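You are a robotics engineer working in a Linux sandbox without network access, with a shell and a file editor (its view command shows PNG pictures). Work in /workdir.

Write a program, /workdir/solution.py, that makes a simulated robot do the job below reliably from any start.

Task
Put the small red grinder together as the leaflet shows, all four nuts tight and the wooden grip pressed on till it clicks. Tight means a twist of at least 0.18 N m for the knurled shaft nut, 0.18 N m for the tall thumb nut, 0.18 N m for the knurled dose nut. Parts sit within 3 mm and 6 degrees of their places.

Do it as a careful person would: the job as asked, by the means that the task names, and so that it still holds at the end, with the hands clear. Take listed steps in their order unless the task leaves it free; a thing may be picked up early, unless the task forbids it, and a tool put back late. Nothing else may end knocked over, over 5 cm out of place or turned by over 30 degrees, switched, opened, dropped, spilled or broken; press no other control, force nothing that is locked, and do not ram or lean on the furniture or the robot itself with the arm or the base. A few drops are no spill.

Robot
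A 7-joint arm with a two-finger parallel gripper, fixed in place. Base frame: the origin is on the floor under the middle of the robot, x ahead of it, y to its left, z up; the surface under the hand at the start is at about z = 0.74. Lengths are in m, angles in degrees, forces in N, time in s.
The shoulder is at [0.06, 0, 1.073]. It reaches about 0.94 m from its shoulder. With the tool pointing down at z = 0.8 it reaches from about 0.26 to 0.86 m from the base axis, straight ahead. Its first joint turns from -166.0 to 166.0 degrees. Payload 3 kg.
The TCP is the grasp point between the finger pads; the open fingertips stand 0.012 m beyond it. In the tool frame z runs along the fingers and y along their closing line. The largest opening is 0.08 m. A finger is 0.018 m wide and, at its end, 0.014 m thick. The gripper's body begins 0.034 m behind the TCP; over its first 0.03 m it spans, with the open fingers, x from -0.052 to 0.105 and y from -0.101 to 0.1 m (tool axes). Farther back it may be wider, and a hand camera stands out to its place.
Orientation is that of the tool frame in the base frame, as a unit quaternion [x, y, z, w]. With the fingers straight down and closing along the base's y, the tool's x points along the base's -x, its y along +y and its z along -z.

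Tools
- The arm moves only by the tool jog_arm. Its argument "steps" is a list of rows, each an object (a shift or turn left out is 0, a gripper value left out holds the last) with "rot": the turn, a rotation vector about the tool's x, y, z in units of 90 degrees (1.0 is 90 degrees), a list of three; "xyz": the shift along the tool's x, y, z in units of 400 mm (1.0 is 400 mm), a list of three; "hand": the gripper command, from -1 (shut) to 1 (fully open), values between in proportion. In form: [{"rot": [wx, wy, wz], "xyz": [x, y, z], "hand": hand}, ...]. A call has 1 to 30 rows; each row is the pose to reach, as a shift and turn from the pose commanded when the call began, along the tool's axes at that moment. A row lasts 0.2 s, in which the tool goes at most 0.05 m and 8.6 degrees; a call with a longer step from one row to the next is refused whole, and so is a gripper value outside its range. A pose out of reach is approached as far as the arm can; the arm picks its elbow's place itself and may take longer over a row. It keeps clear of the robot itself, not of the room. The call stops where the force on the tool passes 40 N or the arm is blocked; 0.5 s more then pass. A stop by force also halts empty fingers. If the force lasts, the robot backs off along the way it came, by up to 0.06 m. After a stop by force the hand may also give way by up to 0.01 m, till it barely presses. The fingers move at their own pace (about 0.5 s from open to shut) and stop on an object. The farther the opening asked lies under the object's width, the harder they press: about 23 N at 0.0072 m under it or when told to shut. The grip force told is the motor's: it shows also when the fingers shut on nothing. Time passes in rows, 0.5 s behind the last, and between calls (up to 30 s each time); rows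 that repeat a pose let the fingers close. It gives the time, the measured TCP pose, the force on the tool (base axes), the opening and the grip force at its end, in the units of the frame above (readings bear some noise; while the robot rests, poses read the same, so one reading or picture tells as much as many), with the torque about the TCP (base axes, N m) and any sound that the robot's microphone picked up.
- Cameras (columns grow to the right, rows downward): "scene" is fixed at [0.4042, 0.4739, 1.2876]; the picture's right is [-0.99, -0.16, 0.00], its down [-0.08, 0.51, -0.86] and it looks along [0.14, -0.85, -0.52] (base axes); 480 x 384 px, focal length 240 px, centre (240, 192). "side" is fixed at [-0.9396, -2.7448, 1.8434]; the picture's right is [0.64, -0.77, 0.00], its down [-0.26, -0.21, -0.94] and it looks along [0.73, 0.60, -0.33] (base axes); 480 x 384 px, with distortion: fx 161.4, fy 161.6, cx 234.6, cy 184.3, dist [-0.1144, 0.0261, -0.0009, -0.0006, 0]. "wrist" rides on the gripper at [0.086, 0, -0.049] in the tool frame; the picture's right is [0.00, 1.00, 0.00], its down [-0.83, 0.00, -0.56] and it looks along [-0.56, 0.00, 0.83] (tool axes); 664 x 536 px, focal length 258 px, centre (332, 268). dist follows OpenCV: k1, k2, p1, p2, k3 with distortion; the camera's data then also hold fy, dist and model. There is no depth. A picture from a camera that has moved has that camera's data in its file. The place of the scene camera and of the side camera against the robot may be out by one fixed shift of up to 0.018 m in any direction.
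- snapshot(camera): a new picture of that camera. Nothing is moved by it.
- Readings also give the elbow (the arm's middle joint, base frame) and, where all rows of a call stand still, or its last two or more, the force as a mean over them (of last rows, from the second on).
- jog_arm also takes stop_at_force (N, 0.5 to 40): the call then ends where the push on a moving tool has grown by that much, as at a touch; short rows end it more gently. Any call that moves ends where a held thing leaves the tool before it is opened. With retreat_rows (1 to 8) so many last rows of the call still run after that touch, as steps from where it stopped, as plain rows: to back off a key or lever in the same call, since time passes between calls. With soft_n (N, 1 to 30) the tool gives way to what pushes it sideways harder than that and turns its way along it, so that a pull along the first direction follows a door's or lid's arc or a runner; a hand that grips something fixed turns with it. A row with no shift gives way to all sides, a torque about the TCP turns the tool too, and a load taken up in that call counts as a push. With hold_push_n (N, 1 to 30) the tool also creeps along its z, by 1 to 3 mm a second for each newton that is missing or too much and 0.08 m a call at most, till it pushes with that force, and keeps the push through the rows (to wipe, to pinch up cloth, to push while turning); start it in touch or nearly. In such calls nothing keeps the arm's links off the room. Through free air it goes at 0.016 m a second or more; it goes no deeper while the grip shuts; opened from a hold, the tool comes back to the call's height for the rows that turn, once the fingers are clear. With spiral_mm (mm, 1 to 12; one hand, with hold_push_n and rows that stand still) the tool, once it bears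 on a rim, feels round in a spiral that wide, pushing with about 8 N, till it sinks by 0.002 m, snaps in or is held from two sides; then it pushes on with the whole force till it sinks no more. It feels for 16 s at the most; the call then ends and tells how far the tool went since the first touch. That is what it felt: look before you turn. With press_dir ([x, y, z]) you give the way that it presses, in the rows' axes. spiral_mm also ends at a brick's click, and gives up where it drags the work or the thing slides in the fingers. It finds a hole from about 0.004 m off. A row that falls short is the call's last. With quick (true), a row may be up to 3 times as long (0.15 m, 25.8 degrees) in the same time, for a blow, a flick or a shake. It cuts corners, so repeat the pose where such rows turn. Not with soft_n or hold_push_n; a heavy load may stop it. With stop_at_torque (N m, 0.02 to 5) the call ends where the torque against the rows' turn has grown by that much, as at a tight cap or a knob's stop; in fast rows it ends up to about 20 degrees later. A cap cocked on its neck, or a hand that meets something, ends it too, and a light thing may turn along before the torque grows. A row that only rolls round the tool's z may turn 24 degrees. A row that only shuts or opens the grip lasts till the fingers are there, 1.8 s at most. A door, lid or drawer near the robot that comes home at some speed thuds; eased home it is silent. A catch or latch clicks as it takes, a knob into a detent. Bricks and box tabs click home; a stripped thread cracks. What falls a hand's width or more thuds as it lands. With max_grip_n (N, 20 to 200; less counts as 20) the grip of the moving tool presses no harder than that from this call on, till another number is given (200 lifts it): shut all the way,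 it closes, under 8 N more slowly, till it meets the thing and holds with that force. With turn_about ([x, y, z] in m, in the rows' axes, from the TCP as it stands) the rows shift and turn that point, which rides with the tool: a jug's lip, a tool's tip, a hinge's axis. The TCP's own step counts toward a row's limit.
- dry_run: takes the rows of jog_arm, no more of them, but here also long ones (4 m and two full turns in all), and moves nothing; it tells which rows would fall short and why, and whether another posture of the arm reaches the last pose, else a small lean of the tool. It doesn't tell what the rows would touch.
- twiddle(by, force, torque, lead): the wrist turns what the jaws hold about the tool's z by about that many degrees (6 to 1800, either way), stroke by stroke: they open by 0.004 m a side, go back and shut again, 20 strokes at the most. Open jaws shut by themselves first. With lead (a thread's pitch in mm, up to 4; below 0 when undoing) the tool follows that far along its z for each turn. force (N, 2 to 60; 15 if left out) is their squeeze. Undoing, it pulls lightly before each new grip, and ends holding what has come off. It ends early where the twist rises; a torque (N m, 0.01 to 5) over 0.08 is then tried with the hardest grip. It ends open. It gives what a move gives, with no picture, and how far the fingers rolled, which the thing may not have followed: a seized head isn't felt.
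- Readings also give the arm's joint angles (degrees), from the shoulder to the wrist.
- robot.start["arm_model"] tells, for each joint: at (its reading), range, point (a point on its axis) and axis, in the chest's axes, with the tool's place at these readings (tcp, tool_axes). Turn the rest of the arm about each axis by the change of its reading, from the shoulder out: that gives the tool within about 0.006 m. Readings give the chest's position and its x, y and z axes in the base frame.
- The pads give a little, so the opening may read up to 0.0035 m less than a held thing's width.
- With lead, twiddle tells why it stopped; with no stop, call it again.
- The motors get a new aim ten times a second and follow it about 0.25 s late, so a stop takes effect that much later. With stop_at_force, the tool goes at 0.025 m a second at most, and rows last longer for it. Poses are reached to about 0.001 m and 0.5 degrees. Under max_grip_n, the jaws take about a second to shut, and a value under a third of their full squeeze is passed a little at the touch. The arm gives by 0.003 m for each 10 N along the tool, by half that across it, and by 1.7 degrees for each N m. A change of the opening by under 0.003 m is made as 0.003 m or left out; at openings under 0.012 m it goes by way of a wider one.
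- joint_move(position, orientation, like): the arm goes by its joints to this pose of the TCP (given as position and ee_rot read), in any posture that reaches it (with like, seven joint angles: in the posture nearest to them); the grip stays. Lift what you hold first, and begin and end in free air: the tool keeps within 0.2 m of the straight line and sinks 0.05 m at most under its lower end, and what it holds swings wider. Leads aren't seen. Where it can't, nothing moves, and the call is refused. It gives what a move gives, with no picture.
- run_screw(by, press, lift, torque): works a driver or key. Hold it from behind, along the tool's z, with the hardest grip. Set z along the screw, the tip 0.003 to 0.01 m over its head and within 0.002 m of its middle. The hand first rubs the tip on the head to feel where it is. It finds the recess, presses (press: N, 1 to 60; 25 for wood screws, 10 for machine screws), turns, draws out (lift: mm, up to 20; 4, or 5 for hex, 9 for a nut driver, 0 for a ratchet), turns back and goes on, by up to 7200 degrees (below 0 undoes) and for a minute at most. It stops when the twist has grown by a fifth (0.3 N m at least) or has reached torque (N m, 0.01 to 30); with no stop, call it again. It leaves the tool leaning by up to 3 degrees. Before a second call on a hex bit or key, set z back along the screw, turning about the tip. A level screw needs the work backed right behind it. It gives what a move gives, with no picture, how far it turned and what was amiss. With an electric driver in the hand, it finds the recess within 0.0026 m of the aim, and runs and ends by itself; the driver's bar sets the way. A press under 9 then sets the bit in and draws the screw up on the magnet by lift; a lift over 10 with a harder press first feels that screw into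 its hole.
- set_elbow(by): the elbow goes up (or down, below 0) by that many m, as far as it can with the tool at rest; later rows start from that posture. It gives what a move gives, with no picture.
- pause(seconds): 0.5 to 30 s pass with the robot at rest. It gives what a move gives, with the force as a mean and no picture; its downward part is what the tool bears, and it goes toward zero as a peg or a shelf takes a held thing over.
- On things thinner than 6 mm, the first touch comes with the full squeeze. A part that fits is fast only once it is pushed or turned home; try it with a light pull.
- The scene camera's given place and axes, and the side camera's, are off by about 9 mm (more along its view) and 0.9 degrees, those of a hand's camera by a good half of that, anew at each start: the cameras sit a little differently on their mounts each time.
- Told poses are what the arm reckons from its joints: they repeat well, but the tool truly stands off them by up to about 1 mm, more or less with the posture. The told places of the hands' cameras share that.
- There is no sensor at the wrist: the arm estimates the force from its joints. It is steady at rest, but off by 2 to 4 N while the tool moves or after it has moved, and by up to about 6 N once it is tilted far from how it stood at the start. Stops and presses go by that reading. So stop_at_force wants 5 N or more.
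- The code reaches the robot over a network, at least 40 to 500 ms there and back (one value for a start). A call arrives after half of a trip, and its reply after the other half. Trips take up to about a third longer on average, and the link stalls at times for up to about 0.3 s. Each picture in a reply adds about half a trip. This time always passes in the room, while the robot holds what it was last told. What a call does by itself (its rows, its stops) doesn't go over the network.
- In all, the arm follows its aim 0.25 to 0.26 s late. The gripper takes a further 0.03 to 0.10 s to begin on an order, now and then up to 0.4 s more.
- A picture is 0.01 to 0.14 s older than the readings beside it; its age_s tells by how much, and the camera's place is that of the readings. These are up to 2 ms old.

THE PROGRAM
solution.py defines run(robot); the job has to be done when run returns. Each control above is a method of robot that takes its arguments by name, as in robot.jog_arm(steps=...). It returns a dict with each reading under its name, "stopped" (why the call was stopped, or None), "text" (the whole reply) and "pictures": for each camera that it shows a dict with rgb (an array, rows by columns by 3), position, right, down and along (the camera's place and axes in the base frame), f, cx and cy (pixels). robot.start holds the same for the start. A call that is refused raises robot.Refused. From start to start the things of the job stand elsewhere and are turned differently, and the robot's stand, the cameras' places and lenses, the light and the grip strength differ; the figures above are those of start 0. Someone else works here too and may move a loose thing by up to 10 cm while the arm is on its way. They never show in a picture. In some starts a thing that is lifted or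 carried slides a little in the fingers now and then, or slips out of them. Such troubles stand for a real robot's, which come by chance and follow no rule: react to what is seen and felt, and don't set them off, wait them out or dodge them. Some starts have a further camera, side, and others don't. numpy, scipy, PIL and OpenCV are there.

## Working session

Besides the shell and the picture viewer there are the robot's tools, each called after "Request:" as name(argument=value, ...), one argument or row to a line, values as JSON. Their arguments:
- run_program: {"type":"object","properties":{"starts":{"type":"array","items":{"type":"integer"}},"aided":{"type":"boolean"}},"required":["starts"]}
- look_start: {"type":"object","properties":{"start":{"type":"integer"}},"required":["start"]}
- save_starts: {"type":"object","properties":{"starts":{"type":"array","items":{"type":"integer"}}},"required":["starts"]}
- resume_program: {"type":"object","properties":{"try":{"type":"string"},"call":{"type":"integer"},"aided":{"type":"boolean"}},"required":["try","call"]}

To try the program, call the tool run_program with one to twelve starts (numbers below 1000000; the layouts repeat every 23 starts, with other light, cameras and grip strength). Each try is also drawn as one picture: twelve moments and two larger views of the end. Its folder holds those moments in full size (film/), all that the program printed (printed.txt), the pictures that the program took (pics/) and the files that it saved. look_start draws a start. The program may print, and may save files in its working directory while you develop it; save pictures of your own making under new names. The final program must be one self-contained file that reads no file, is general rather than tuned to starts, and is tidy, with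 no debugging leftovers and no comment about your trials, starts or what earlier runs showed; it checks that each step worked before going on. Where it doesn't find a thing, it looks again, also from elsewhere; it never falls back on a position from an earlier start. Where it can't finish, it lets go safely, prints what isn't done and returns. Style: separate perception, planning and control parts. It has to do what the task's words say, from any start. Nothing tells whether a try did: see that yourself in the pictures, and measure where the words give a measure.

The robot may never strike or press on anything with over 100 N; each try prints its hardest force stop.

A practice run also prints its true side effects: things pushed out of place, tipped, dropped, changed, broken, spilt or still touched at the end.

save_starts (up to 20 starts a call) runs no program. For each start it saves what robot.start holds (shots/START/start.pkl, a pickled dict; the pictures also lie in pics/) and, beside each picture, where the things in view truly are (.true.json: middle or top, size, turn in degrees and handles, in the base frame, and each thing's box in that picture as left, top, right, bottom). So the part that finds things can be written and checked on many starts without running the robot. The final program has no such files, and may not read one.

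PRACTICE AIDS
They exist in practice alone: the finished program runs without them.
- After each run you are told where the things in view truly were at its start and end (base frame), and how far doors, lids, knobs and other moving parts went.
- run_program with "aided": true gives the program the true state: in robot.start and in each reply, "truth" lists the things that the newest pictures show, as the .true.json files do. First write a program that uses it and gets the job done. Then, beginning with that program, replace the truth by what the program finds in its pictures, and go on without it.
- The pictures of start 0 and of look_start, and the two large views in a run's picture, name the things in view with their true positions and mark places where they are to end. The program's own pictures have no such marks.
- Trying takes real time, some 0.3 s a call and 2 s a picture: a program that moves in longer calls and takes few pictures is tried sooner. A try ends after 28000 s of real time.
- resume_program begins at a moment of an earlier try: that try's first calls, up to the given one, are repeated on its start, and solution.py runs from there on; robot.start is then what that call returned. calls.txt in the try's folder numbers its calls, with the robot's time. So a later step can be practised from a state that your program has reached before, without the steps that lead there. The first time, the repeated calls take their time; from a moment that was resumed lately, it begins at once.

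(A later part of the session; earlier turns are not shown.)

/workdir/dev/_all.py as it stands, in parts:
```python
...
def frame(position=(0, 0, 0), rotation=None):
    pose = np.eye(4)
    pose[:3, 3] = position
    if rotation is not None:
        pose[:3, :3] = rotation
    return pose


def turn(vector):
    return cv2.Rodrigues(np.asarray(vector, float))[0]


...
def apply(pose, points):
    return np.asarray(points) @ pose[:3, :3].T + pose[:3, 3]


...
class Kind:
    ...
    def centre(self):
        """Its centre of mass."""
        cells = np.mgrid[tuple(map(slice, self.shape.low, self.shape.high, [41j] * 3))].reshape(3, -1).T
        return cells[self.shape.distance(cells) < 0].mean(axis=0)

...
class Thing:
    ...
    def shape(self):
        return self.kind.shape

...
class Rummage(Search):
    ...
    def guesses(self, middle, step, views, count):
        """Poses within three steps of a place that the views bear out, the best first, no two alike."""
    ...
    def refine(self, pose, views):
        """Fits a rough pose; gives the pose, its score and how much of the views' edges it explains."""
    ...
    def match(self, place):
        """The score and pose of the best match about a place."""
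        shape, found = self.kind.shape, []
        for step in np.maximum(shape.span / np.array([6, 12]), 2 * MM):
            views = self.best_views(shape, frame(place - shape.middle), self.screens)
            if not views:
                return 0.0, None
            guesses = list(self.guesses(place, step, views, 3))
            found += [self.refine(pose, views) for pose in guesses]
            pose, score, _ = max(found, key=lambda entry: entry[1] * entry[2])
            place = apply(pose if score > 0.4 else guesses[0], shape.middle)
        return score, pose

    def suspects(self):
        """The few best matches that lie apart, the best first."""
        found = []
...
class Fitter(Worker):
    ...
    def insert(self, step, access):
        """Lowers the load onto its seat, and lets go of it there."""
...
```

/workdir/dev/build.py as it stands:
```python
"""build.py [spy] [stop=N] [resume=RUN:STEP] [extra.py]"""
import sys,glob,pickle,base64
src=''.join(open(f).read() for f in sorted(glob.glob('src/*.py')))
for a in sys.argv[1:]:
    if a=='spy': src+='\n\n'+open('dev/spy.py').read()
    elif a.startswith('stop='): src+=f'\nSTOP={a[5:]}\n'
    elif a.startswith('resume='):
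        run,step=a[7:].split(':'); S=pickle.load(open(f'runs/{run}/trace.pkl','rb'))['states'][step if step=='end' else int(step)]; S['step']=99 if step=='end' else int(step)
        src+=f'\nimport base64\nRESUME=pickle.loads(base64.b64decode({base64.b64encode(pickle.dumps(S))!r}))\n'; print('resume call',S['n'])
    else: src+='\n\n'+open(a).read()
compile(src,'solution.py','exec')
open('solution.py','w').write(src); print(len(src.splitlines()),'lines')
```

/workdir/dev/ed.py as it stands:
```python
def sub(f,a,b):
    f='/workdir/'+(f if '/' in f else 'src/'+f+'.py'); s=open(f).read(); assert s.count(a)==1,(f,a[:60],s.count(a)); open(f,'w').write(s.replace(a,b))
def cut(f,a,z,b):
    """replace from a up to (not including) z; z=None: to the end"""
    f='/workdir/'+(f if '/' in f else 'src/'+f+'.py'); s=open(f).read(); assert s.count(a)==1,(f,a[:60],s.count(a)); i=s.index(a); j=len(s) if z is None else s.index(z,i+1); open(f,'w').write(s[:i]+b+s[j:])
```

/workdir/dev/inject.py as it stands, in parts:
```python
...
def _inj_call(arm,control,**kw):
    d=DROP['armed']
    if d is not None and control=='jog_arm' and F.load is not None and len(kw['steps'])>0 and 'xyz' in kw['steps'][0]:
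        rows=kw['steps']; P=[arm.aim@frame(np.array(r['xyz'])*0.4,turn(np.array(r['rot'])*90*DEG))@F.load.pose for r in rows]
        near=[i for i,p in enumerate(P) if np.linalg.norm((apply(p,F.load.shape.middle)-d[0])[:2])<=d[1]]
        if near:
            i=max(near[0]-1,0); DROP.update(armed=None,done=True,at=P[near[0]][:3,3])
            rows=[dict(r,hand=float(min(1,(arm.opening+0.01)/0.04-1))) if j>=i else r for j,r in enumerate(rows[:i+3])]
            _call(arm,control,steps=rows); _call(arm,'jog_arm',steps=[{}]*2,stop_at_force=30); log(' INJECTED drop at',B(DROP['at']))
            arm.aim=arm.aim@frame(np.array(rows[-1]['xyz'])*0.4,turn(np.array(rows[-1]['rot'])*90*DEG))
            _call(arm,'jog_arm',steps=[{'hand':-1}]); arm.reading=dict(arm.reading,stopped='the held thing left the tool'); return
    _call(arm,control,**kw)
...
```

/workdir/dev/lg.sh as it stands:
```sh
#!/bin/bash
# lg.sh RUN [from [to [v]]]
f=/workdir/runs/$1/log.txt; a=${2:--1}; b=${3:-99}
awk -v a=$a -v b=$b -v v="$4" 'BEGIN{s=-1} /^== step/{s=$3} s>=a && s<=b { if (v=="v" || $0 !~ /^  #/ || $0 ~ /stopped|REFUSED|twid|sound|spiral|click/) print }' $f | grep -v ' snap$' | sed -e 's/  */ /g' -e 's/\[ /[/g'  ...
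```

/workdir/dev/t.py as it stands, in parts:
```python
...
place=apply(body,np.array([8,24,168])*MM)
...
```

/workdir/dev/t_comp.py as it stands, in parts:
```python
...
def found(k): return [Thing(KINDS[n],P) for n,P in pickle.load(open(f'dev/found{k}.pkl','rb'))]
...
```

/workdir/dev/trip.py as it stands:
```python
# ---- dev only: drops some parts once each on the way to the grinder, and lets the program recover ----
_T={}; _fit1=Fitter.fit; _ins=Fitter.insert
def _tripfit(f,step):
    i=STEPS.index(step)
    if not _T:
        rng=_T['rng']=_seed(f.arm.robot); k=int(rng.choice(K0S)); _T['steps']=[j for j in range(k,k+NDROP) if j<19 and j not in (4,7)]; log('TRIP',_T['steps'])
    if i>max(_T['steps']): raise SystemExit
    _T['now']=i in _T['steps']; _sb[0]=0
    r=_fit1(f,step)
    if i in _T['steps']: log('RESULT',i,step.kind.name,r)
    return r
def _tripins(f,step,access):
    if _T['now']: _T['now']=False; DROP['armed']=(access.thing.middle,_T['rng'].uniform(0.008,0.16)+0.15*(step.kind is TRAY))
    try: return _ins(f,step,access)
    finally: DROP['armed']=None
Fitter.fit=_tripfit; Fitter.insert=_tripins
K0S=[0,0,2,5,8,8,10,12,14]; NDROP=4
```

```bash
cd /workdir && python3 - <<'E'
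import sys; sys.path.insert(0,'dev')
from ed import *
sub('d_gone',"""            place = apply(pose if score > 0.4 else guesses[0], shape.middle)
        return score, pose
""","""            place = apply(pose if score > 0.4 else guesses[0], shape.middle)
        found.append(self.refine(pose @ frame(2 * self.kind.centre[2] * Z, turn(X * np.pi)), views))
        pose, score, _ = max(found, key=lambda entry: entry[1] * entry[2])
        return score, pose
""")
sub('d_gone','''"""The score and pose of the best match about a place."""''','''"""The score and pose of the best match about a place. The best is also tried the other way up."""''')
s=open('dev/trip.py').read()
s=s.replace("_T['rng'].uniform(0.008,0.16)","_T['rng'].uniform(*RADII)")+"RADII=(0.008,0.16)\n"
open('dev/trip.py','w').write(s)
open('dev/x_seat.py','w').write("RADII=(0.003,0.035); K0S=[0,0,0,0,4,8,8,8,11,14]; NDROP=4\n")
E
python3 dev/t.py | tail -4; python3 dev/build.py spy dev/inject.py dev/trip.py dev/x_seat.py
```

```text
0.5959196695621871
[(array([  5.7,  25.4, 166.6]), 39), (array([113.3, 355.2,  22.6]), 143)] 29.589491844177246
[(array([  7.9,  25.2, 166.1]), 39), (array([ 50. ,  11.6, 165.4]), 166), (array([ 253.8, -264.2,   18.3]), 128)] 31.845197677612305
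True (np.float64(4.74070686223691), 'c2.6 lean35 o7', 'c1.1 lean5 o7')
3057 lines
```

Request:
run_program(
  starts=[162,163,165,166,168,169,171,172,173,153],
  aided=true,
)

```text
start 162: the program ran to its end; ended at 3993 s after 1422 calls; force stops 0; side effects: none; picture: runs/033_start162/film.png
truly, at the start (base frame, m): burr carrier middle [0.497, 0.696, 0.747], turned -40.0 degrees; burr ring middle [0.309, 0.453, 0.744], turned 27.0 degrees; coil spring middle [0.227, 0.422, 0.761], turned -146.0 degrees; burr housing middle [0.229, 0.678, 0.765], turned -153.0 degrees; amber hopper middle [0.39, 0.554, 0.789], turned 46.0 degrees; finger guard middle [0.211, 0.818, 0.778], turned 54.0 degrees; large hopper lid middle [0.67, 0.395, 0.755], turned -46.0 degrees; doser star middle [0.54, 0.068, 0.75], turned 124.0 degrees; dose plate middle [0.565, 0.608, 0.747], turned 1.0 degrees; doser sweeper middle [0.596, 0.252, 0.746], turned -161.0 degrees; doser glass middle [0.742, 0.297, 0.779], turned -37.0 degrees; small doser lid middle [0.681, 0.1, 0.755], turned -134.0 degrees; grounds tray middle [0.487, 0.183, 0.748], turned 137.0 degrees; knurled shaft nut middle [0.011, 0.626, 0.747], turned -139.0 degrees; tall thumb nut middle [0.107, 0.467, 0.753], turned 23.0 degrees; tall thumb nut middle [0.244, 0.463, 0.753], turned 147.0 degrees
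truly, at the end (base frame, m): burr housing middle [0.499, 0.457, 0.912], turned -45.0 degrees; amber hopper middle [0.393, 0.558, 0.789], turned 43.0 degrees; finger guard middle [0.211, 0.818, 0.778], turned 54.0 degrees; doser star middle [0.42, 0.377, 0.85], turned 135.0 degrees; dose plate middle [0.419, 0.377, 0.867], turned -16.0 degrees; doser sweeper middle [0.419, 0.377, 0.88], turned 135.0 degrees; doser glass middle [0.743, 0.297, 0.779], turned -37.0 degrees; grounds tray middle [0.487, 0.183, 0.748], turned 137.0 degrees; knurled shaft nut middle [0.499, 0.456, 0.909], turned -176.0 degrees; tall thumb nut middle [0.537, 0.418, 0.932], turned -9.0 degrees; tall thumb nut middle [0.46, 0.494, 0.932], turned 161.0 degrees; knurled dose nut middle [0.419, 0.377, 0.895], turned 178.0 degrees; wooden lever grip middle [0.384, 0.752, 0.751], turned 154.0 degrees

start 163: the program ran to its end; ended at 1547 s after 698 calls; force stops 0; side effects: none; picture: runs/033_start163/film.png
truly, at the start (base frame, m): burr carrier middle [0.465, 0.543, 0.747], turned -65.0 degrees; burr ring middle [0.179, 0.741, 0.744], turned 167.0 degrees; burr housing middle [0.066, 0.78, 0.765], turned 52.0 degrees; amber hopper middle [0.333, 0.612, 0.789], turned -111.0 degrees; finger guard middle [0.211, 0.531, 0.778], turned 122.0 degrees; large hopper lid middle [0.551, 0.386, 0.755], turned 54.0 degrees; doser star middle [0.413, 0.324, 0.75], turned -8.0 degrees; dose plate middle [0.503, 0.222, 0.747], turned 162.0 degrees; doser sweeper middle [0.562, 0.177, 0.746], turned 44.0 degrees; doser glass middle [0.638, 0.259, 0.779], turned -113.0 degrees; small doser lid middle [0.629, 0.051, 0.755], turned 68.0 degrees; grounds tray middle [0.345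, 0.152, 0.748], turned -127.0 degrees; knurled shaft nut middle [0.16, 0.586, 0.747], turned 160.0 degrees; tall thumb nut middle [0.282, 0.707, 0.753], turned -1.0 degrees; tall thumb nut middle [0.103, 0.497, 0.759], turned 63.0 degrees; knurled dose nut middle [0.143, 0.329, 0.749], turned 5.0 degrees
truly, at the end (base frame, m): burr carrier middle [0.357, 0.458, 0.892], turned -164.0 degrees; burr ring middle [-0.127, 0.68, 0.765], turned 90.0 degrees; coil spring middle [0.11, 0.554, 0.751], turned -53.0 degrees; coil spring middle [0.039, 0.564, 0.751], turned 145.0 degrees; burr housing middle [0.066, 0.78, 0.765], turned 52.0 degrees; amber hopper middle [0.479, 0.057, 0.789], turned 85.0 degrees; finger guard middle [0.211, 0.531, 0.778], turned 122.0 degrees; large hopper lid middle [0.551, 0.386, 0.755], turned 54.0 degrees; doser star middle [0.413, 0.324, 0.75], turned -8.0 degrees; dose plate middle [0.503, 0.222, 0.747], turned 162.0 degrees; doser sweeper middle [0.562, 0.177, 0.746], turned 44.0 degrees; doser glass middle [0.638, 0.259, 0.779], turned -113.0 degrees; small doser lid middle [0.629, 0.051, 0.755], turned 68.0 degrees; grounds tray middle [0.345, 0.152, 0.748], turned -127.0 degrees; knurled shaft nut middle [0.16, 0.586, 0.747], turned 160.0 degrees; tall thumb nut middle [0.282, 0.707, 0.753], turned -1.0 degrees

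start 165: the program ran to its end; ended at 2766 s after 957 calls; force stops 0; side effects: none; picture: runs/033_start165/film.png
truly, at the start (base frame, m): burr carrier middle [0.294, 0.535, 0.747], turned -133.0 degrees; burr ring middle [-0.055, 0.674, 0.744], turned -1.0 degrees; burr housing middle [0.18, 0.605, 0.765], turned -117.0 degrees; amber hopper middle [0.494, 0.578, 0.789], turned 104.0 degrees; finger guard middle [0.4, 0.686, 0.778], turned -53.0 degrees; large hopper lid middle [0.568, 0.347, 0.755], turned 36.0 degrees; doser star middle [0.477, 0.279, 0.75], turned -45.0 degrees; dose plate middle [0.619, 0.226, 0.747], turned -61.0 degrees; doser sweeper middle [0.523, 0.164, 0.746], turned 65.0 degrees; doser glass middle [0.726, 0.175, 0.779], turned 137.0 degrees; small doser lid middle [0.675, 0.0, 0.755], turned 33.0 degrees; grounds tray middle [0.41, 0.194, 0.748], turned -47.0 degrees; knurled shaft nut middle [0.302, 0.74, 0.747], turned 37.0 degrees; tall thumb nut middle [0.015, 0.62, 0.753], turned 174.0 degrees; tall thumb nut middle [0.181, 0.382, 0.753], turned 96.0 degrees; knurled dose nut middle [0.608, 0.119, 0.749], turned -120.0 degrees
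truly, at the end (base frame, m): coil spring middle [0.466, 0.418, 0.896], turned 152.0 degrees; burr housing middle [0.428, 0.457, 0.912], turned -45.0 degrees; amber hopper middle [0.494, 0.578, 0.789], turned 104.0 degrees; finger guard middle [0.4, 0.686, 0.778], turned -53.0 degrees; large hopper lid middle [0.568, 0.347, 0.755], turned 36.0 degrees; doser star middle [0.349, 0.377, 0.85], turned -106.0 degrees; dose plate middle [0.349, 0.377, 0.867], turned 52.0 degrees; doser sweeper middle [0.397, 0.293, 0.751], turned -139.0 degrees; doser glass middle [0.726, 0.175, 0.779], turned 137.0 degrees; small doser lid middle [0.675, 0.0, 0.755], turned 33.0 degrees; grounds tray middle [0.41, 0.194, 0.748], turned -47.0 degrees; knurled shaft nut middle [0.428, 0.456, 0.909], turned 19.0 degrees; tall thumb nut middle [0.466, 0.418, 0.932], turned 3.0 degrees; tall thumb nut middle [0.389, 0.494, 0.932], turned -20.0 degrees; knurled dose nut middle [0.608, 0.119, 0.749], turned -120.0 degrees; wooden lever grip middle [0.193, 0.486, 0.751], turned -127.0 degrees
not done sweeper

start 166: the program ran to its end; ended at 3514 s after 1115 calls; force stops 0; side effects: none; picture: runs/033_start166/film.png
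truly, at the start (base frame, m): burr carrier middle [0.208, 0.34, 0.747], turned -10.0 degrees; burr ring middle [0.52, 0.561, 0.744], turned 136.0 degrees; coil spring middle [0.088, 0.813, 0.751], turned 177.0 degrees; coil spring middle [0.08, 0.416, 0.751], turned -71.0 degrees; burr housing middle [0.157, 0.7, 0.765], turned 94.0 degrees; amber hopper middle [0.349, 0.554, 0.79], turned 141.0 degrees; finger guard middle [0.381, 0.74, 0.778], turned -5.0 degrees; large hopper lid middle [0.592, 0.374, 0.755], turned 152.0 degrees; doser star middle [0.502, 0.255, 0.75], turned -62.0 degrees; dose plate middle [0.566, 0.18, 0.747], turned -56.0 degrees; doser sweeper middle [0.825, 0.221, 0.746], turned -70.0 degrees; doser glass middle [0.725, 0.277, 0.779], turned 148.0 degrees; small doser lid middle [0.691, 0.022, 0.755], turned -140.0 degrees; grounds tray middle [0.435, 0.15, 0.748], turned -45.0 degrees; knurled shaft nut middle [-0.053, 0.694, 0.747], turned 3.0 degrees; tall thumb nut middle [0.047, 0.655, 0.753], turned 40.0 degrees
truly, at the end (base frame, m): burr ring middle [0.428, 0.457, 0.897], turned 21.0 degrees; burr housing middle [0.428, 0.457, 0.912], turned -45.0 degrees; amber hopper middle [0.349, 0.554, 0.79], turned 141.0 degrees; finger guard middle [0.381, 0.74, 0.778], turned -5.0 degrees; large hopper lid middle [0.637, 0.334, 0.755], turned 122.0 degrees; doser star middle [0.349, 0.377, 0.85], turned -45.0 degrees; dose plate middle [0.349, 0.377, 0.867], turned -63.0 degrees; doser sweeper middle [0.349, 0.377, 0.88], turned -45.0 degrees; doser glass middle [0.108, 0.738, 0.779], turned -135.0 degrees; small doser lid middle [0.691, 0.022, 0.755], turned -140.0 degrees; grounds tray middle [0.435, 0.15, 0.748], turned -45.0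 degrees; knurled shaft nut middle [0.428, 0.456, 0.909], turned -36.0 degrees; tall thumb nut middle [0.466, 0.418, 0.932], turned 10.0 degrees; tall thumb nut middle [0.39, 0.494, 0.932], turned 24.0 degrees; knurled dose nut middle [0.349, 0.377, 0.895], turned 59.0 degrees; wooden lever grip middle [0.222, 0.572, 0.751], turned 163.0 degrees

start 168: the program ran to its end; ended at 1792 s after 645 calls; force stops 0; side effects: none; picture: runs/033_start168/film.png
truly, at the start (base frame, m): burr carrier middle [0.571, 0.487, 0.747], turned 19.0 degrees; burr ring middle [0.792, 0.369, 0.744], turned 167.0 degrees; coil spring middle [0.353, 0.307, 0.751], turned 141.0 degrees; coil spring middle [0.479, 0.328, 0.751], turned 173.0 degrees; burr housing middle [0.487, 0.625, 0.765], turned 140.0 degrees; amber hopper middle [0.655, 0.32, 0.792], turned -90.0 degrees; finger guard middle [0.771, 0.181, 0.778], turned -88.0 degrees; large hopper lid middle [0.68, -0.032, 0.755], turned -27.0 degrees; doser star middle [0.537, -0.02, 0.75], turned -85.0 degrees; dose plate middle [0.611, -0.358, 0.747], turned -8.0 degrees; doser sweeper middle [0.563, -0.224, 0.746], turned -9.0 degrees; doser glass middle [0.699, -0.186, 0.779], turned 124.0 degrees; small doser lid middle [0.51, -0.397, 0.755], turned 4.0 degrees; grounds tray middle [0.424, -0.073, 0.748], turned -88.0 degrees; knurled shaft nut middle [0.803, 0.296, 0.747], turned -126.0 degrees; tall thumb nut middle [0.717, 0.415, 0.753], turned -61.0 degrees
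truly, at the end (base frame, m): burr carrier middle [0.623, 0.12, 0.892], turned -90.0 degrees; burr ring middle [0.626, 0.12, 0.897], turned -34.0 degrees; coil spring middle [0.625, 0.066, 0.896], turned -178.0 degrees; burr housing middle [0.487, 0.625, 0.765], turned 140.0 degrees; amber hopper middle [0.525, 0.465, 0.789], turned -70.0 degrees; finger guard middle [0.771, 0.181, 0.778], turned -88.0 degrees; large hopper lid middle [0.68, -0.032, 0.755], turned -27.0 degrees; doser star middle [0.537, -0.02, 0.75], turned -85.0 degrees; dose plate middle [0.611, -0.358, 0.747], turned -8.0 degrees; doser sweeper middle [0.563, -0.224, 0.746], turned -9.0 degrees; doser glass middle [0.699, -0.186, 0.779], turned 124.0 degrees; small doser lid middle [0.51, -0.397, 0.755], turned 4.0 degrees; grounds tray middle [0.424, -0.073, 0.748], turned -88.0 degrees; knurled shaft nut middle [0.625, 0.12, 0.909], turned -91.0 degrees; tall thumb nut middle [0.717, 0.415, 0.753], turned -61.0 degrees; tall thumb nut middle [0.369, 0.072, 0.753], turned 88.0 degrees

start 169: the program ran to its end; ended at 3182 s after 1066 calls; force stops 0; side effects: deca glass on the floor; picture: runs/033_start169/film.png
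truly, at the start (base frame, m): burr carrier middle [0.299, 0.773, 0.747], turned -10.0 degrees; burr ring middle [-0.074, 0.627, 0.744], turned -40.0 degrees; coil spring middle [0.304, 0.516, 0.751], turned -101.0 degrees; burr housing middle [0.199, 0.693, 0.765], turned 23.0 degrees; amber hopper middle [0.367, 0.605, 0.79], turned 34.0 degrees; finger guard middle [0.227, 0.496, 0.778], turned -117.0 degrees; large hopper lid middle [0.661, 0.29, 0.755], turned -147.0 degrees; doser star middle [0.546, 0.525, 0.75], turned -47.0 degrees; dose plate middle [0.629, -0.033, 0.747], turned -128.0 degrees; doser sweeper middle [0.598, 0.172, 0.746], turned -3.0 degrees; doser glass middle [0.705, 0.103, 0.779], turned 163.0 degrees; small doser lid middle [0.537, 0.066, 0.755], turned -65.0 degrees; grounds tray middle [0.414, 0.215, 0.748], turned -52.0 degrees; knurled shaft nut middle [0.156, 0.583, 0.747], turned 43.0 degrees; tall thumb nut middle [0.179, 0.362, 0.751], turned 27.0 degrees; tall thumb nut middle [0.082, 0.761, 0.753], turned -51.0 degrees
truly, at the end (base frame, m): burr ring middle [0.428, 0.455, 0.897], turned -107.0 degrees; burr housing middle [0.428, 0.456, 0.912], turned -46.0 degrees; amber hopper middle [-0.077, 0.686, 0.789], turned 95.0 degrees; finger guard middle [0.227, 0.496, 0.778], turned -117.0 degrees; large hopper lid middle [0.661, 0.29, 0.755], turned -147.0 degrees; doser star middle [0.348, 0.378, 0.85], turned -164.0 degrees; dose plate middle [0.349, 0.378, 0.867], turned 17.0 degrees; doser glass middle [0.215, -0.388, 0.04], turned 9.0 degrees; small doser lid middle [0.537, 0.066, 0.755], turned -65.0 degrees; grounds tray middle [0.414, 0.215, 0.748], turned -52.0 degrees; knurled shaft nut middle [0.428, 0.456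, 0.909], turned 46.0 degrees; tall thumb nut middle [0.389, 0.494, 0.932], turned 151.0 degrees; tall thumb nut middle [0.466, 0.418, 0.932], turned -8.0 degrees; knurled dose nut middle [0.348, 0.377, 0.895], turned 40.0 degrees; wooden lever grip middle [0.057, 0.703, 0.751], turned -163.0 degrees; leaflet middle [0.573, 0.772, 0.873], turned 135.0 degrees
not done doser glass

start 171: the program ran to its end; ended at 1327 s after 673 calls; force stops 0; side effects: none; picture: runs/033_start171/film.png
truly, at the start (base frame, m): burr carrier middle [0.581, 0.559, 0.747], turned 109.0 degrees; burr ring middle [0.35, 0.412, 0.744], turned 155.0 degrees; coil spring middle [0.45, 0.45, 0.751], turned 72.0 degrees; burr housing middle [0.363, 0.804, 0.765], turned -115.0 degrees; amber hopper middle [0.478, 0.659, 0.789], turned -160.0 degrees; finger guard middle [0.194, 0.596, 0.778], turned -113.0 degrees; large hopper lid middle [0.757, 0.287, 0.755], turned 8.0 degrees; doser star middle [0.353, 0.27, 0.75], turned 15.0 degrees; dose plate middle [0.672, 0.182, 0.747], turned 109.0 degrees; doser sweeper middle [0.779, 0.092, 0.746], turned 121.0 degrees; doser glass middle [0.86, 0.136, 0.779], turned -35.0 degrees; small doser lid middle [0.757, -0.065, 0.755], turned -125.0 degrees; grounds tray middle [0.522, 0.142, 0.748], turned 118.0 degrees; knurled shaft nut middle [0.407, 0.473, 0.747], turned 114.0 degrees; tall thumb nut middle [0.352, 0.534, 0.753], turned -1.0 degrees; tall thumb nut middle [0.295, 0.468, 0.753], turned -73.0 degrees
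truly, at the end (base frame, m): burr carrier middle [0.569, 0.387, 0.892], turned -164.0 degrees; coil spring middle [0.413, 0.496, 0.751], turned -44.0 degrees; burr housing middle [0.363, 0.804, 0.765], turned -115.0 degrees; amber hopper middle [0.478, 0.659, 0.789], turned -160.0 degrees; finger guard middle [0.194, 0.596, 0.778], turned -113.0 degrees; large hopper lid middle [0.757, 0.287, 0.755], turned 8.0 degrees; doser star middle [0.353, 0.27, 0.75], turned 15.0 degrees; dose plate middle [0.672, 0.182, 0.747], turned 109.0 degrees; doser sweeper middle [0.779, 0.092, 0.746], turned 121.0 degrees; doser glass middle [0.86, 0.136, 0.779], turned -35.0 degrees; small doser lid middle [0.757, -0.065, 0.755], turned -125.0 degrees; grounds tray middle [0.522, 0.142, 0.748], turned 118.0 degrees; knurled shaft nut middle [0.39, 0.486, 0.747], turned 146.0 degrees; tall thumb nut middle [0.352, 0.534, 0.753], turned -1.0 degrees; tall thumb nut middle [0.295, 0.468, 0.753], turned -73.0 degrees; knurled dose nut middle [0.623, 0.073, 0.749], turned -129.0 degrees
not done burr ring

start 172: the program ran to its end; ended at 2560 s after 889 calls; force stops 0; side effects: deca glass on the floor; picture: runs/033_start172/film.png
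truly, at the start (base frame, m): burr carrier middle [0.188, 0.731, 0.747], turned 160.0 degrees; burr ring middle [0.109, 0.655, 0.744], turned 96.0 degrees; coil spring middle [0.204, 0.374, 0.751], turned 118.0 degrees; coil spring middle [0.205, 0.662, 0.751], turned 59.0 degrees; burr housing middle [0.026, 0.784, 0.765], turned 48.0 degrees; amber hopper middle [0.375, 0.665, 0.789], turned 134.0 degrees; finger guard middle [0.269, 0.802, 0.778], turned 93.0 degrees; large hopper lid middle [0.627, 0.387, 0.755], turned -26.0 degrees; doser star middle [0.288, 0.227, 0.75], turned -98.0 degrees; dose plate middle [0.577, 0.218, 0.747], turned 43.0 degrees; doser sweeper middle [0.57, 0.126, 0.746], turned -136.0 degrees; doser glass middle [0.77, 0.168, 0.779], turned 54.0 degrees; small doser lid middle [0.611, 0.043, 0.755], turned -109.0 degrees; grounds tray middle [0.447, 0.27, 0.748], turned -49.0 degrees; knurled shaft nut middle [-0.02, 0.537, 0.747], turned 17.0 degrees; tall thumb nut middle [0.252, 0.529, 0.753], turned -119.0 degrees
truly, at the end (base frame, m): burr ring middle [0.428, 0.456, 0.897], turned 51.0 degrees; burr housing middle [0.428, 0.457, 0.912], turned -45.0 degrees; amber hopper middle [0.375, 0.665, 0.789], turned 134.0 degrees; finger guard middle [0.269, 0.802, 0.778], turned 93.0 degrees; large hopper lid middle [0.627, 0.387, 0.755], turned -26.0 degrees; doser star middle [0.348, 0.377, 0.85], turned 15.0 degrees; dose plate middle [0.349, 0.377, 0.867], turned 173.0 degrees; doser sweeper middle [0.349, 0.377, 0.88], turned -45.0 degrees; small doser lid middle [0.611, 0.043, 0.755], turned -109.0 degrees; grounds tray middle [0.449, 0.269, 0.748], turned -48.0 degrees; knurled shaft nut middle [0.428, 0.456, 0.909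], turned -70.0 degrees; tall thumb nut middle [0.466, 0.418, 0.932], turned 5.0 degrees; tall thumb nut middle [0.39, 0.494, 0.932], turned -19.0 degrees; knurled dose nut middle [0.349, 0.377, 0.895], turned 92.0 degrees; wooden lever grip middle [0.0, 0.647, 0.751], turned 119.0 degrees
not done doser glass

start 173: the program ran to its end; ended at 3659 s after 1459 calls; force stops 0; side effects: none; picture: runs/033_start173/film.png
truly, at the start (base frame, m): burr carrier middle [0.393, 0.095, 0.747], turned -27.0 degrees; burr ring middle [0.751, 0.346, 0.744], turned -21.0 degrees; coil spring middle [0.353, 0.294, 0.751], turned 98.0 degrees; coil spring middle [0.576, 0.259, 0.751], turned -179.0 degrees; burr housing middle [0.605, 0.38, 0.765], turned -90.0 degrees; amber hopper middle [0.724, 0.202, 0.789], turned 57.0 degrees; finger guard middle [0.748, 0.479, 0.778], turned -17.0 degrees; large hopper lid middle [0.671, -0.13, 0.755], turned -102.0 degrees; doser star middle [0.549, -0.13, 0.75], turned -83.0 degrees; dose plate middle [0.673, -0.363, 0.747], turned 54.0 degrees; doser sweeper middle [0.564, -0.478, 0.746], turned 147.0 degrees; doser glass middle [0.696, -0.258, 0.779], turned -87.0 degrees; small doser lid middle [0.495, -0.304, 0.755], turned 119.0 degrees; grounds tray middle [0.43, -0.16, 0.748], turned -90.0 degrees; knurled shaft nut middle [0.534, 0.168, 0.747], turned 157.0 degrees; tall thumb nut middle [0.534, 0.484, 0.753], turned -70.0 degrees
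truly, at the end (base frame, m): burr carrier middle [0.626, 0.018, 0.892], turned 30.0 degrees; burr ring middle [0.625, 0.02, 0.897], turned -101.0 degrees; coil spring middle [0.625, 0.074, 0.896], turned 99.0 degrees; coil spring middle [0.626, -0.034, 0.896], turned 122.0 degrees; burr housing middle [0.626, 0.019, 0.912], turned -90.0 degrees; amber hopper middle [0.724, 0.202, 0.789], turned 57.0 degrees; finger guard middle [0.748, 0.479, 0.778], turned -17.0 degrees; large hopper lid middle [0.724, -0.163, 0.755], turned -102.0 degrees; doser star middle [0.512, 0.02, 0.85], turned 30.0 degrees; dose plate middle [0.514, 0.02, 0.867], turned -76.0 degrees; doser sweeper middle [0.513, 0.02, 0.88], turned 90.0 degrees; doser glass middle [0.696, -0.26, 0.779], turned -88.0 degrees; small doser lid middle [0.495, -0.304, 0.755], turned 119.0 degrees; grounds tray middle [0.43, -0.16, 0.748], turned -90.0 degrees; tall thumb nut middle [0.625, -0.034, 0.932], turned -44.0 degrees; knurled dose nut middle [0.155, 0.064, 0.055], turned 163.0 degrees
not done dose nut

start 153: the program ran to its end; ended at 1393 s after 472 calls; force stops 0; side effects: none; picture: runs/033_start153/film.png
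truly, at the start (base frame, m): burr carrier middle [0.303, 0.747, 0.747], turned -18.0 degrees; burr ring middle [0.228, 0.252, 0.744], turned 117.0 degrees; coil spring middle [0.129, 0.449, 0.751], turned 38.0 degrees; coil spring middle [0.195, 0.761, 0.751], turned -152.0 degrees; burr housing middle [0.154, 0.66, 0.765], turned -55.0 degrees; amber hopper middle [0.305, 0.579, 0.789], turned 60.0 degrees; finger guard middle [0.017, 0.756, 0.778], turned 170.0 degrees; large hopper lid middle [0.532, 0.361, 0.755], turned -47.0 degrees; doser star middle [0.494, 0.538, 0.75], turned -105.0 degrees; dose plate middle [0.426, 0.274, 0.747], turned -116.0 degrees; doser sweeper middle [0.417, 0.103, 0.746], turned 48.0 degrees; doser glass middle [0.616, 0.213, 0.779], turned -24.0 degrees; small doser lid middle [0.577, 0.076, 0.755], turned -131.0 degrees; grounds tray middle [0.334, 0.186, 0.748], turned -43.0 degrees; knurled shaft nut middle [0.102, 0.817, 0.747], turned -179.0 degrees; tall thumb nut middle [0.034, 0.575, 0.753], turned -161.0 degrees
truly, at the end (base frame, m): burr carrier middle [0.356, 0.455, 0.892], turned -44.0 degrees; burr ring middle [0.357, 0.456, 0.897], turned 143.0 degrees; coil spring middle [0.318, 0.495, 0.896], turned -47.0 degrees; coil spring middle [0.396, 0.419, 0.896], turned -178.0 degrees; burr housing middle [0.358, 0.456, 0.912], turned -45.0 degrees; amber hopper middle [0.305, 0.579, 0.789], turned 60.0 degrees; finger guard middle [0.017, 0.756, 0.778], turned 170.0 degrees; large hopper lid middle [0.532, 0.361, 0.755], turned -47.0 degrees; doser star middle [0.731, 0.095, 0.75], turned -45.0 degrees; dose plate middle [0.426, 0.274, 0.747], turned -116.0 degrees; doser sweeper middle [0.417, 0.103, 0.746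], turned 48.0 degrees; doser glass middle [0.617, 0.213, 0.779], turned -24.0 degrees; small doser lid middle [0.578, 0.066, 0.755], turned -138.0 degrees; grounds tray middle [0.334, 0.186, 0.748], turned -43.0 degrees; knurled shaft nut middle [0.357, 0.456, 0.909], turned -157.0 degrees; tall thumb nut middle [0.395, 0.418, 0.932], turned -58.0 degrees
```

```bash
cd /workdir && for d in runs/033_*; do echo "--- $d"; grep -E "TRIP|RESULT|INJECTED|SETBACK|ABORT|ERROR" $d/log.txt | sed 's/ SETBACK//; s/INJECTED drop at/DROP/' | cut -c1-70 | uniq -c | awk '{c=$1; $1=""; printf "%s%s;", $0, (c>1?" x" c:"")} END{print ""}'; done
```

```text
--- runs/033_start153
 TRIP [5, 6]; DROP [ 0. 0. 205.1]; the burr housing has slipped; the burr housing does not sit right; RESULT 5 burr housing True; DROP [ 0. 54. 217.7]; the thumb nut has slipped; the thumb nut does not sit right; RESULT 6 thumb nut True;
--- runs/033_start162
 TRIP [8, 9, 10, 11]; the burr ring has slipped; the spring has slipped; something is not where it was; DROP [112. 0. 196.6]; the doser star has slipped; the doser star does not sit right; something is not where it was; RESULT 8 doser star True; DROP [112. -0. 197.]; the dose plate has slipped; the dose plate does not sit right; RESULT 9 dose plate True; DROP [105.4 20.6 196.9]; the sweeper has slipped; the sweeper does not sit right; RESULT 10 sweeper True; DROP [112. 0. 185.3]; the dose nut has slipped; the dose nut does not sit right; RESULT 11 dose nut True;
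--- runs/033_start163
 TRIP [0, 1, 2, 3]; DROP [-19.3 -2.1 194.6]; the burr carrier has slipped; the burr carrier does not sit right; the burr carrier is not where it was; RESULT 0 burr carrier True; DROP [ 0. 0. 204.8]; the burr ring has slipped; the burr ring does not sit right; the hand cannot get at the burr ring; something is not where it was; the arm was stopped on its way x8; RESULT 1 burr ring False; the arm was stopped on its way; ABORT;
--- runs/033_start165
 TRIP [8, 9, 10, 11]; DROP [104.4 20.2 195.9]; the doser star has slipped; the doser star does not sit right; RESULT 8 doser star True; DROP [ 98.3 20. 197. ]; the dose plate has slipped; the dose plate does not sit right; RESULT 9 dose plate True; DROP [112. -0. 189.5]; the sweeper has slipped; the sweeper does not sit right; the hand cannot get at the sweeper x3; RESULT 10 sweeper False;
--- runs/033_start166
 something is not where it was; TRIP [8, 9, 10, 11]; DROP [112. 0. 196.4]; the doser star has slipped; the doser star does not sit right; RESULT 8 doser star True; DROP [105.5 16.9 196.9]; the dose plate has slipped; the dose plate does not sit right; something is not where it was; RESULT 9 dose plate True; DROP [112. 0. 189.8]; the sweeper has slipped; the sweeper does not sit right; RESULT 10 sweeper True; DROP [112. 0. 185.1]; the dose nut has slipped; the dose nut does not sit right; RESULT 11 dose nut True;
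--- runs/033_start168
 TRIP [0, 1, 2, 3]; DROP [ -0. 0. 206.]; the burr carrier has slipped; the burr carrier does not sit right; RESULT 0 burr carrier True; DROP [ -9. -10.6 205.6]; the burr ring has slipped; the burr ring does not sit right; RESULT 1 burr ring True; DROP [ 0. 0. 203.8]; the shaft nut has slipped; the shaft nut does not sit right; RESULT 2 shaft nut True; the spring is not where it was; something is not where it was; DROP [ -0. 54. 206.3]; the spring has slipped; the spring does not sit right; RESULT 3 spring True;
--- runs/033_start169
 TRIP [11, 12, 13, 14]; the hopper is not where it was; the doser star does not sit right; DROP [ 86.8 10.9 213.9]; the dose nut has slipped; the dose nut does not sit right; RESULT 11 dose nut True; the doser glass is not where it was; something is not where it was; DROP [112. -0. 196.4]; the doser glass has slipped; the doser glass does not sit right; the doser glass is not to be seen x3; RESULT 12 doser glass False;
--- runs/033_start171
 TRIP [0, 1, 2, 3]; DROP [-15.7 -13.5 209.1]; the burr carrier has slipped; the burr carrier does not sit right; RESULT 0 burr carrier True; DROP [ -0. 0. 205.4]; the burr ring has slipped; the burr ring does not sit right; the burr ring is not to be seen x3; RESULT 1 burr ring False;
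--- runs/033_start172
 TRIP [11, 12, 13, 14]; the thumb nut is not where it was; something is not where it was; DROP [118.8 28.5 177.4]; the dose nut has slipped; the dose nut does not sit right; RESULT 11 dose nut True; DROP [112. 0. 196.4]; the doser glass has slipped; the doser glass does not sit right; the doser glass is not to be seen x3; RESULT 12 doser glass False;
--- runs/033_start173
 TRIP [8, 9, 10, 11]; DROP [ 99.2 24.7 197.5]; the doser star has slipped; the doser star does not sit right; RESULT 8 doser star True; DROP [ 98.2 13. 198.1]; the dose plate has slipped; the dose plate does not sit right; something is not where it was; RESULT 9 dose plate True; DROP [112. -0. 190.9]; the sweeper has slipped; the sweeper does not sit right; RESULT 10 sweeper True; DROP [112. -0. 177.8]; the dose nut has slipped; the dose nut does not sit right; the hand cannot get at the dose nut; the dose nut is not to be seen x2; RESULT 11 dose nut False;
```

```bash
cd /workdir && W=190 dev/lg.sh 033_start163 1 1 | sed -n '4,200p' | grep -v "^ search" | tail -42; echo; W=190 dev/lg.sh 033_start173 11 11 | grep -v "^ search" | head -30
```

```text
 confirm hopper False s-0.01 n2 d[0. 0. 0.] r[0. 0. 0.] TRUTH off[-25.7 -42.3 -0.9] tilt0 yaw-58
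 confirm thumb nut False s0.00 n2 d[0. 0. 0.] r[0. 0. 0.] TRUTH off[-0.2 -0.2 0.5] tilt90 yaw44
 SETBACK something is not where it was
 match s0.36 (array([22.3, 114.4, 19.9]), 't134', '')
 match s0.21 (array([-118.5, -100.2, 21.2]), 't159', '')
 match s0.25 (array([34.3, 107.5, 34.9]), 't42', '')
 match s0.36 (array([49.6, 109.4, 23.7]), 't147', '')
 match s0.18 (array([-29.6, -204.9, 12.3]), 't63', '')
 suspects thumb nut 9s ['[22 114 20]t134', '[50 109 24]t147', '[34 108 35]t42']
 suspects thumb nut 16s ['[-125 -230 12]t90', '[-108 -95 25]t158', '[44 106 26]t132']
 match s0.70 (array([-124.8, -230.1, 13.3]), 't91', 'TRUTH off[0.1 -0.9 -0.3] tilt90 yaw44')
 plan 18s hopper ASIDE 0.0 [c0.0 lean0 w3 o16 t0 at[-117.6 -168.6 49.1] q[71 39 0 99 0 42 -49]] -> [c0.0 lean0 w3 o16 t0 at[196. -520. 49.] q[110 41 0 96 0 44 -40]]
 confirm burr ring True s0.38 n2 d[-0.4 0. -0.2] r[-0.1 0. 0.] TRUTH off[-1. -0.3 -0.9] tilt180 yaw-120
 confirm hopper True s0.79 n3 d[-0.1 -0.6 0.3] r[-0.2 -0.1 -0.] TRUTH off[-0.6 -0.4 0.2] tilt0 yaw-58
 grip hopper s0.61 n281 o3.5 d[-0.1 0.3 0.] r[0. 0.1 0.] TRUTH off[-0. 0.4 0.3] tilt0 yaw-58
 track s0.47 SLID d[0.1 0.2 9.9] r[-0.1 -0. 0.] TRUTH off[-0.2 0.4 0.2] tilt1 yaw-30
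 track s0.73 TRUTH off[-0.5 -0.9 -0.6] tilt1 yaw130
 plan 14s burr ring ASIDE 45.7 [c2.1 lean30 w50 o63 t179 at[-111.4 -97.7 4.6] q[68 70 -3 52 -8 87 -202]] -> [c41.5 lean66 w50 o63 t84 at[196. -492. 41.3] q[128 75 -14 52 -43 91 -39]]
 confirm burr ring True s0.66 n3 d[0. 0.7 0.3] r[0.4 -0.1 0.] TRUTH off[-0.8 -0.7 -0.9] tilt180 yaw-120
 grip burr ring s0.62 n380 o47.8 d[0. -0.1 -0.] r[0.1 -0.1 -0.] TRUTH off[-1.1 -0.5 0.1] tilt180 yaw-120
 track s0.89 TRUTH off[-0.3 0.1 0.7] tilt84 yaw134
 #690 [21] t1537 [205.1 -500.1 297.9] l66 F[-1. -0.8 -0.1] o62.8 g0 q[109 51 24 62 -73 112 -45] stopped in row 8: the arm was blocked (arm near the robot's body); the commanded pose is now t
 SETBACK the arm was stopped on its way
 #691 [16] t1539 [204.9 -499.8 309.7] l66 F[-2.3 -0.2 -0.1] o62.8 g0 q[109 50 24 61 -73 113 -46] stopped in row 3: the arm was blocked (arm near the robot's body); the commanded pose is now 
 SETBACK the arm was stopped on its way
 #692 [15] t1540 [204.6 -499.9 312.5] l66 F[-1.2 -1.2 0.5] o62.8 g0 q[109 50 24 61 -73 113 -47] stopped in row 2: the arm was blocked (arm near the robot's body); the commanded pose is now t
 SETBACK the arm was stopped on its way
 #693 [15] t1541 [204.6 -500. 311.2] l66 F[-1.9 -1.9 -0.1] o62.8 g0 q[109 50 24 61 -73 113 -47] stopped in row 2: the arm was blocked (arm near the robot's body); the commanded pose is now t
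 SETBACK the arm was stopped on its way
 #694 [15] t1542 [204.6 -499.9 311.1] l66 F[-2.8 -0.5 -0.8] o62.8 g0 q[109 50 24 61 -73 113 -47] stopped in row 2: the arm was blocked (arm near the robot's body); the commanded pose is now 
 SETBACK the arm was stopped on its way
 #695 [15] t1544 [204.7 -499.9 310.5] l66 F[-1.7 -0.6 -0.6] o62.8 g0 q[109 50 24 61 -73 113 -47] stopped in row 1: the arm was blocked (arm near the robot's body); the commanded pose is now 
 SETBACK the arm was stopped on its way
 #696 [15] t1545 [204.4 -499.9 312.] l66 F[-1.3 -1. 0.2] o62.8 g0 q[109 50 24 61 -73 113 -47] stopped in row 2: the arm was blocked (arm near the robot's body); the commanded pose is now the
 SETBACK the arm was stopped on its way
 #697 [15] t1546 [204.6 -499.8 311.1] l66 F[-0.3 -0.7 0.8] o62.8 g0 q[109 50 24 61 -73 113 -47] stopped in row 1: the arm was blocked (arm near the robot's body); the commanded pose is now t
 SETBACK the arm was stopped on its way
RESULT 1 burr ring False
 #698 [15] t1547 [204.6 -499.7 311.2] l66 F[-1. -0.6 0.3] o62.8 g0 q[109 50 24 61 -73 113 -47] stopped in row 1: the arm was blocked (arm near the robot's body); the commanded pose is now th
 SETBACK the arm was stopped on its way
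ABORT
hardest [9]

== step 11 dose nut (call 1044) 340MB
 plan 1s dose nut direct 1.9 [c1.8 lean5 w28 o41 t0 at[212.1 94.9 9.4] q[-2 19 -10 158 -11 6 -51]] -> [c0.1 lean5 w28 o41 t0 at[112. 0. 162.] q[3 2 0 143 -4 40 -24]]
 confirm dose nut True s1.13 n3 d[0. 0. -0.1] r[0.2 0. -0.] TRUTH off[0.2 0.5 -0.4] tilt0 yaw-164
 grip dose nut s0.64 n281 o26.7 d[-0.1 0.1 -0.1] r[0. 0. 0.] TRUTH off[0.3 0.6 -0.6] tilt0 yaw-164
 INJECTED drop at [112. -0. 177.8]
 SETBACK the dose nut has slipped
 inspect dose nut s0.10 d[-1. -1.2 15.5] r[1.5 -1. 0.] 
 inspect dose nut s0.02 d[0.4 -0.7 14.9] r[3.6 -1.7 0.] 
 SETBACK the dose nut does not sit right
 suspects dose nut 15s ['[188 50 28]t100']
 suspects dose nut 19s ['[123 31 62]t109', '[122 -30 59]t118']
 match s0.32 (array([122.3, 31.7, 64.4]), 't121', '')
 match s0.54 (array([121.3, -28.7, 64.2]), 't49', '')
 plan 75s None
 SETBACK the hand cannot get at the dose nut
 suspects dose nut 12s []
 suspects dose nut 16s ['[82 37 29]t97', '[122 37 28]t139']
 match s0.31 (array([86.8, 50. , 33.]), 't71', '')
 suspects dose nut 19s ['[83 49 35]t116']
 match s0.29 (array([86. , 52.3, 28.8]), 't45', '')
 suspects dose nut 14s ['[119 -66 28]t88']
 match s0.17 (array([117.8, -53.7, 29.1]), 't98', '')
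 suspects dose nut 16s []
 SETBACK the dose nut is not to be seen
 suspects dose nut 11s ['[120 26 54]t59', '[109 38 31]t133']
 match s0.28 (array([123.2, 22.8, 55.]), 't31', '')
 match s0.30 (array([114. , 44.5, 39.]), 't80', '')
 suspects dose nut 18s ['[87 38 29]t131']
 match s0.25 (array([90.3, 47. , 32.3]), 't140', '')
 SETBACK the dose nut is not to be seen
```

```bash
cd /workdir && grep -l "near the robot" runs/*/log.txt; grep -h "blocked" runs/*/log.txt | sed 's/.*stopped in row [0-9]*: //' | cut -c1-70 | sort | uniq -c; cat runs/033_start163/pics/000_scene.json | head -c 400; echo; W=170 dev/lg.sh 033_start163 1 1 v | grep -B9 -m1 "near the robot" ; W=150 dev/lg.sh 033_start171 1 1 | grep -v "^ search" | sed -n 5,22p;  W=150 dev/lg.sh 033_start165 10 10 | grep -v "^ search" | sed -n 9,16p
```

```text
runs/017_start74/log.txt
runs/033_start163/log.txt
     10 the arm was blocked (arm near the robot's body); the commanded pose is
      2 the arm was blocked; the commanded pose is now the measured one
{"position": [0.393, 0.634, 1.4381], "right": [-0.9167, 0.3996, 0.0], "down": [0.3293, 0.7554, -0.5665], "along": [-0.2263, -0.5193, -0.8241], "f": 183.0, "cx": 240.0, "cy": 192.0, "age_s": 0.073}
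 #679 [1] h0 t1514 [-112.5 -99.1 17.] l30 F[-1.2 1. 1.2] o47.8 g31 q[56 71 21 52 -31 89 -193]
 grip burr ring s0.62 n380 o47.8 d[0. -0.1 -0.] r[0.1 -0.1 -0.] TRUTH off[-1.1 -0.5 0.1] tilt180 yaw-120
 #682 [7, 12] t1518 [-112.6 -98.3 42.5] l30 F[-2.6 0.2 -1.6] o47.8 g31 q[55 68 22 54 -30 90 -193]
 #683 [25] t1524 [206.2 -499.8 76.6] l67 F[-1.5 0.6 -1.8] o47.8 g30 q[116 70 11 56 -65 100 -35]
 #684 [2, 8] t1525 [205.1 -500.4 67.1] l67 F[-1.8 -0.2 0.3] o47.8 g31 q[116 72 11 53 -65 100 -35]
 track s0.89 TRUTH off[-0.3 0.1 0.7] tilt84 yaw134
 #687 [14, 5] t1530 [205.1 -500.7 39.6] l67 F[-2.5 -1.2 -0.7] o47.8 g30 q[117 76 10 50 -65 99 -34]
 #688 [1] h63 t1532 [205.3 -500.9 39.7] l66 F[-2.1 -0.6 0.6] o63.0 g0 q[117 76 10 50 -65 99 -35]
 #689 [13, 12] t1535 [205.2 -500.5 87.9] l66 F[-1.8 -0.8 -0.1] o62.8 g0 q[116 68 11 56 -65 100 -36]
 #690 [21] t1537 [205.1 -500.1 297.9] l66 F[-1. -0.8 -0.1] o62.8 g0 q[109 51 24 62 -73 112 -45] stopped in row 8: the arm was blocked (arm near the robot's body); the com
 INJECTED drop at [-0. 0. 205.4]
 SETBACK the burr ring has slipped
 inspect burr ring s0.22 d[-0.9 -0.5 -1.] r[-0.9 1.9 -0.1] 
 inspect burr ring s0.19 d[-0.4 -0.1 -0.8] r[-0.1 0. -0.] 
 SETBACK the burr ring does not sit right
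 suspects burr ring 14s ['[102 -308 19]t45', '[175 419 25]t158', '[48 -193 12]t157']
 match s0.21 (array([172.8, 437.4, 15.2]), 't158', '')
 match s0.19 (array([52.7, -189.4, 14.2]), 't155', '')
 posture [53 -10 -43 123 -13 76 -24] planned [8 -7 0 123 -7 74 -30] crowding [0. 0.]
 suspects burr ring 16s ['[108 -312 10]t24', '[52 -193 21]t156', '[169 430 19]t166']
 match s0.21 (array([52.5, -189. , 14.3]), 't157', '')
 match s0.17 (array([175.2, 429.8, 30.4]), 't142', '')
 suspects burr ring 16s ['[53 -188 10]t177', '[167 422 21]t156']
 suspects burr ring 13s ['[206 -18 39]t70', '[53 -188 11]t13']
 match s0.31 (array([203.8, -21.5, 28.3]), 't107', '')
 match s0.19 (array([48.5, -194.8, 11.5]), 't161', '')
 suspects burr ring 16s ['[80 -32 44]t58', '[183 426 17]t170']
 match s0.18 (array([95.6, -32.8, 57.3]), 't121', '')
 SETBACK the sweeper does not sit right
 suspects sweeper 47s ['[137 94 11]t89', '[184 -199 12]t76', '[21 137 19]t92']
 match s0.89 (array([137.3, 93.5, 10.9]), 't91', 'TRUTH off[0.2 0.4 0.1] tilt90 yaw-94')
 plan 39s None
 SETBACK the hand cannot get at the sweeper
 suspects sweeper 45s ['[137 94 12]t88', '[133 442 14]t139', '[152 439 21]t129']
 match s0.93 (array([137.3, 93.4, 10.9]), 't92', 'TRUTH off[0.2 0.5 0.1] tilt90 yaw-94')
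 plan 28s None
```

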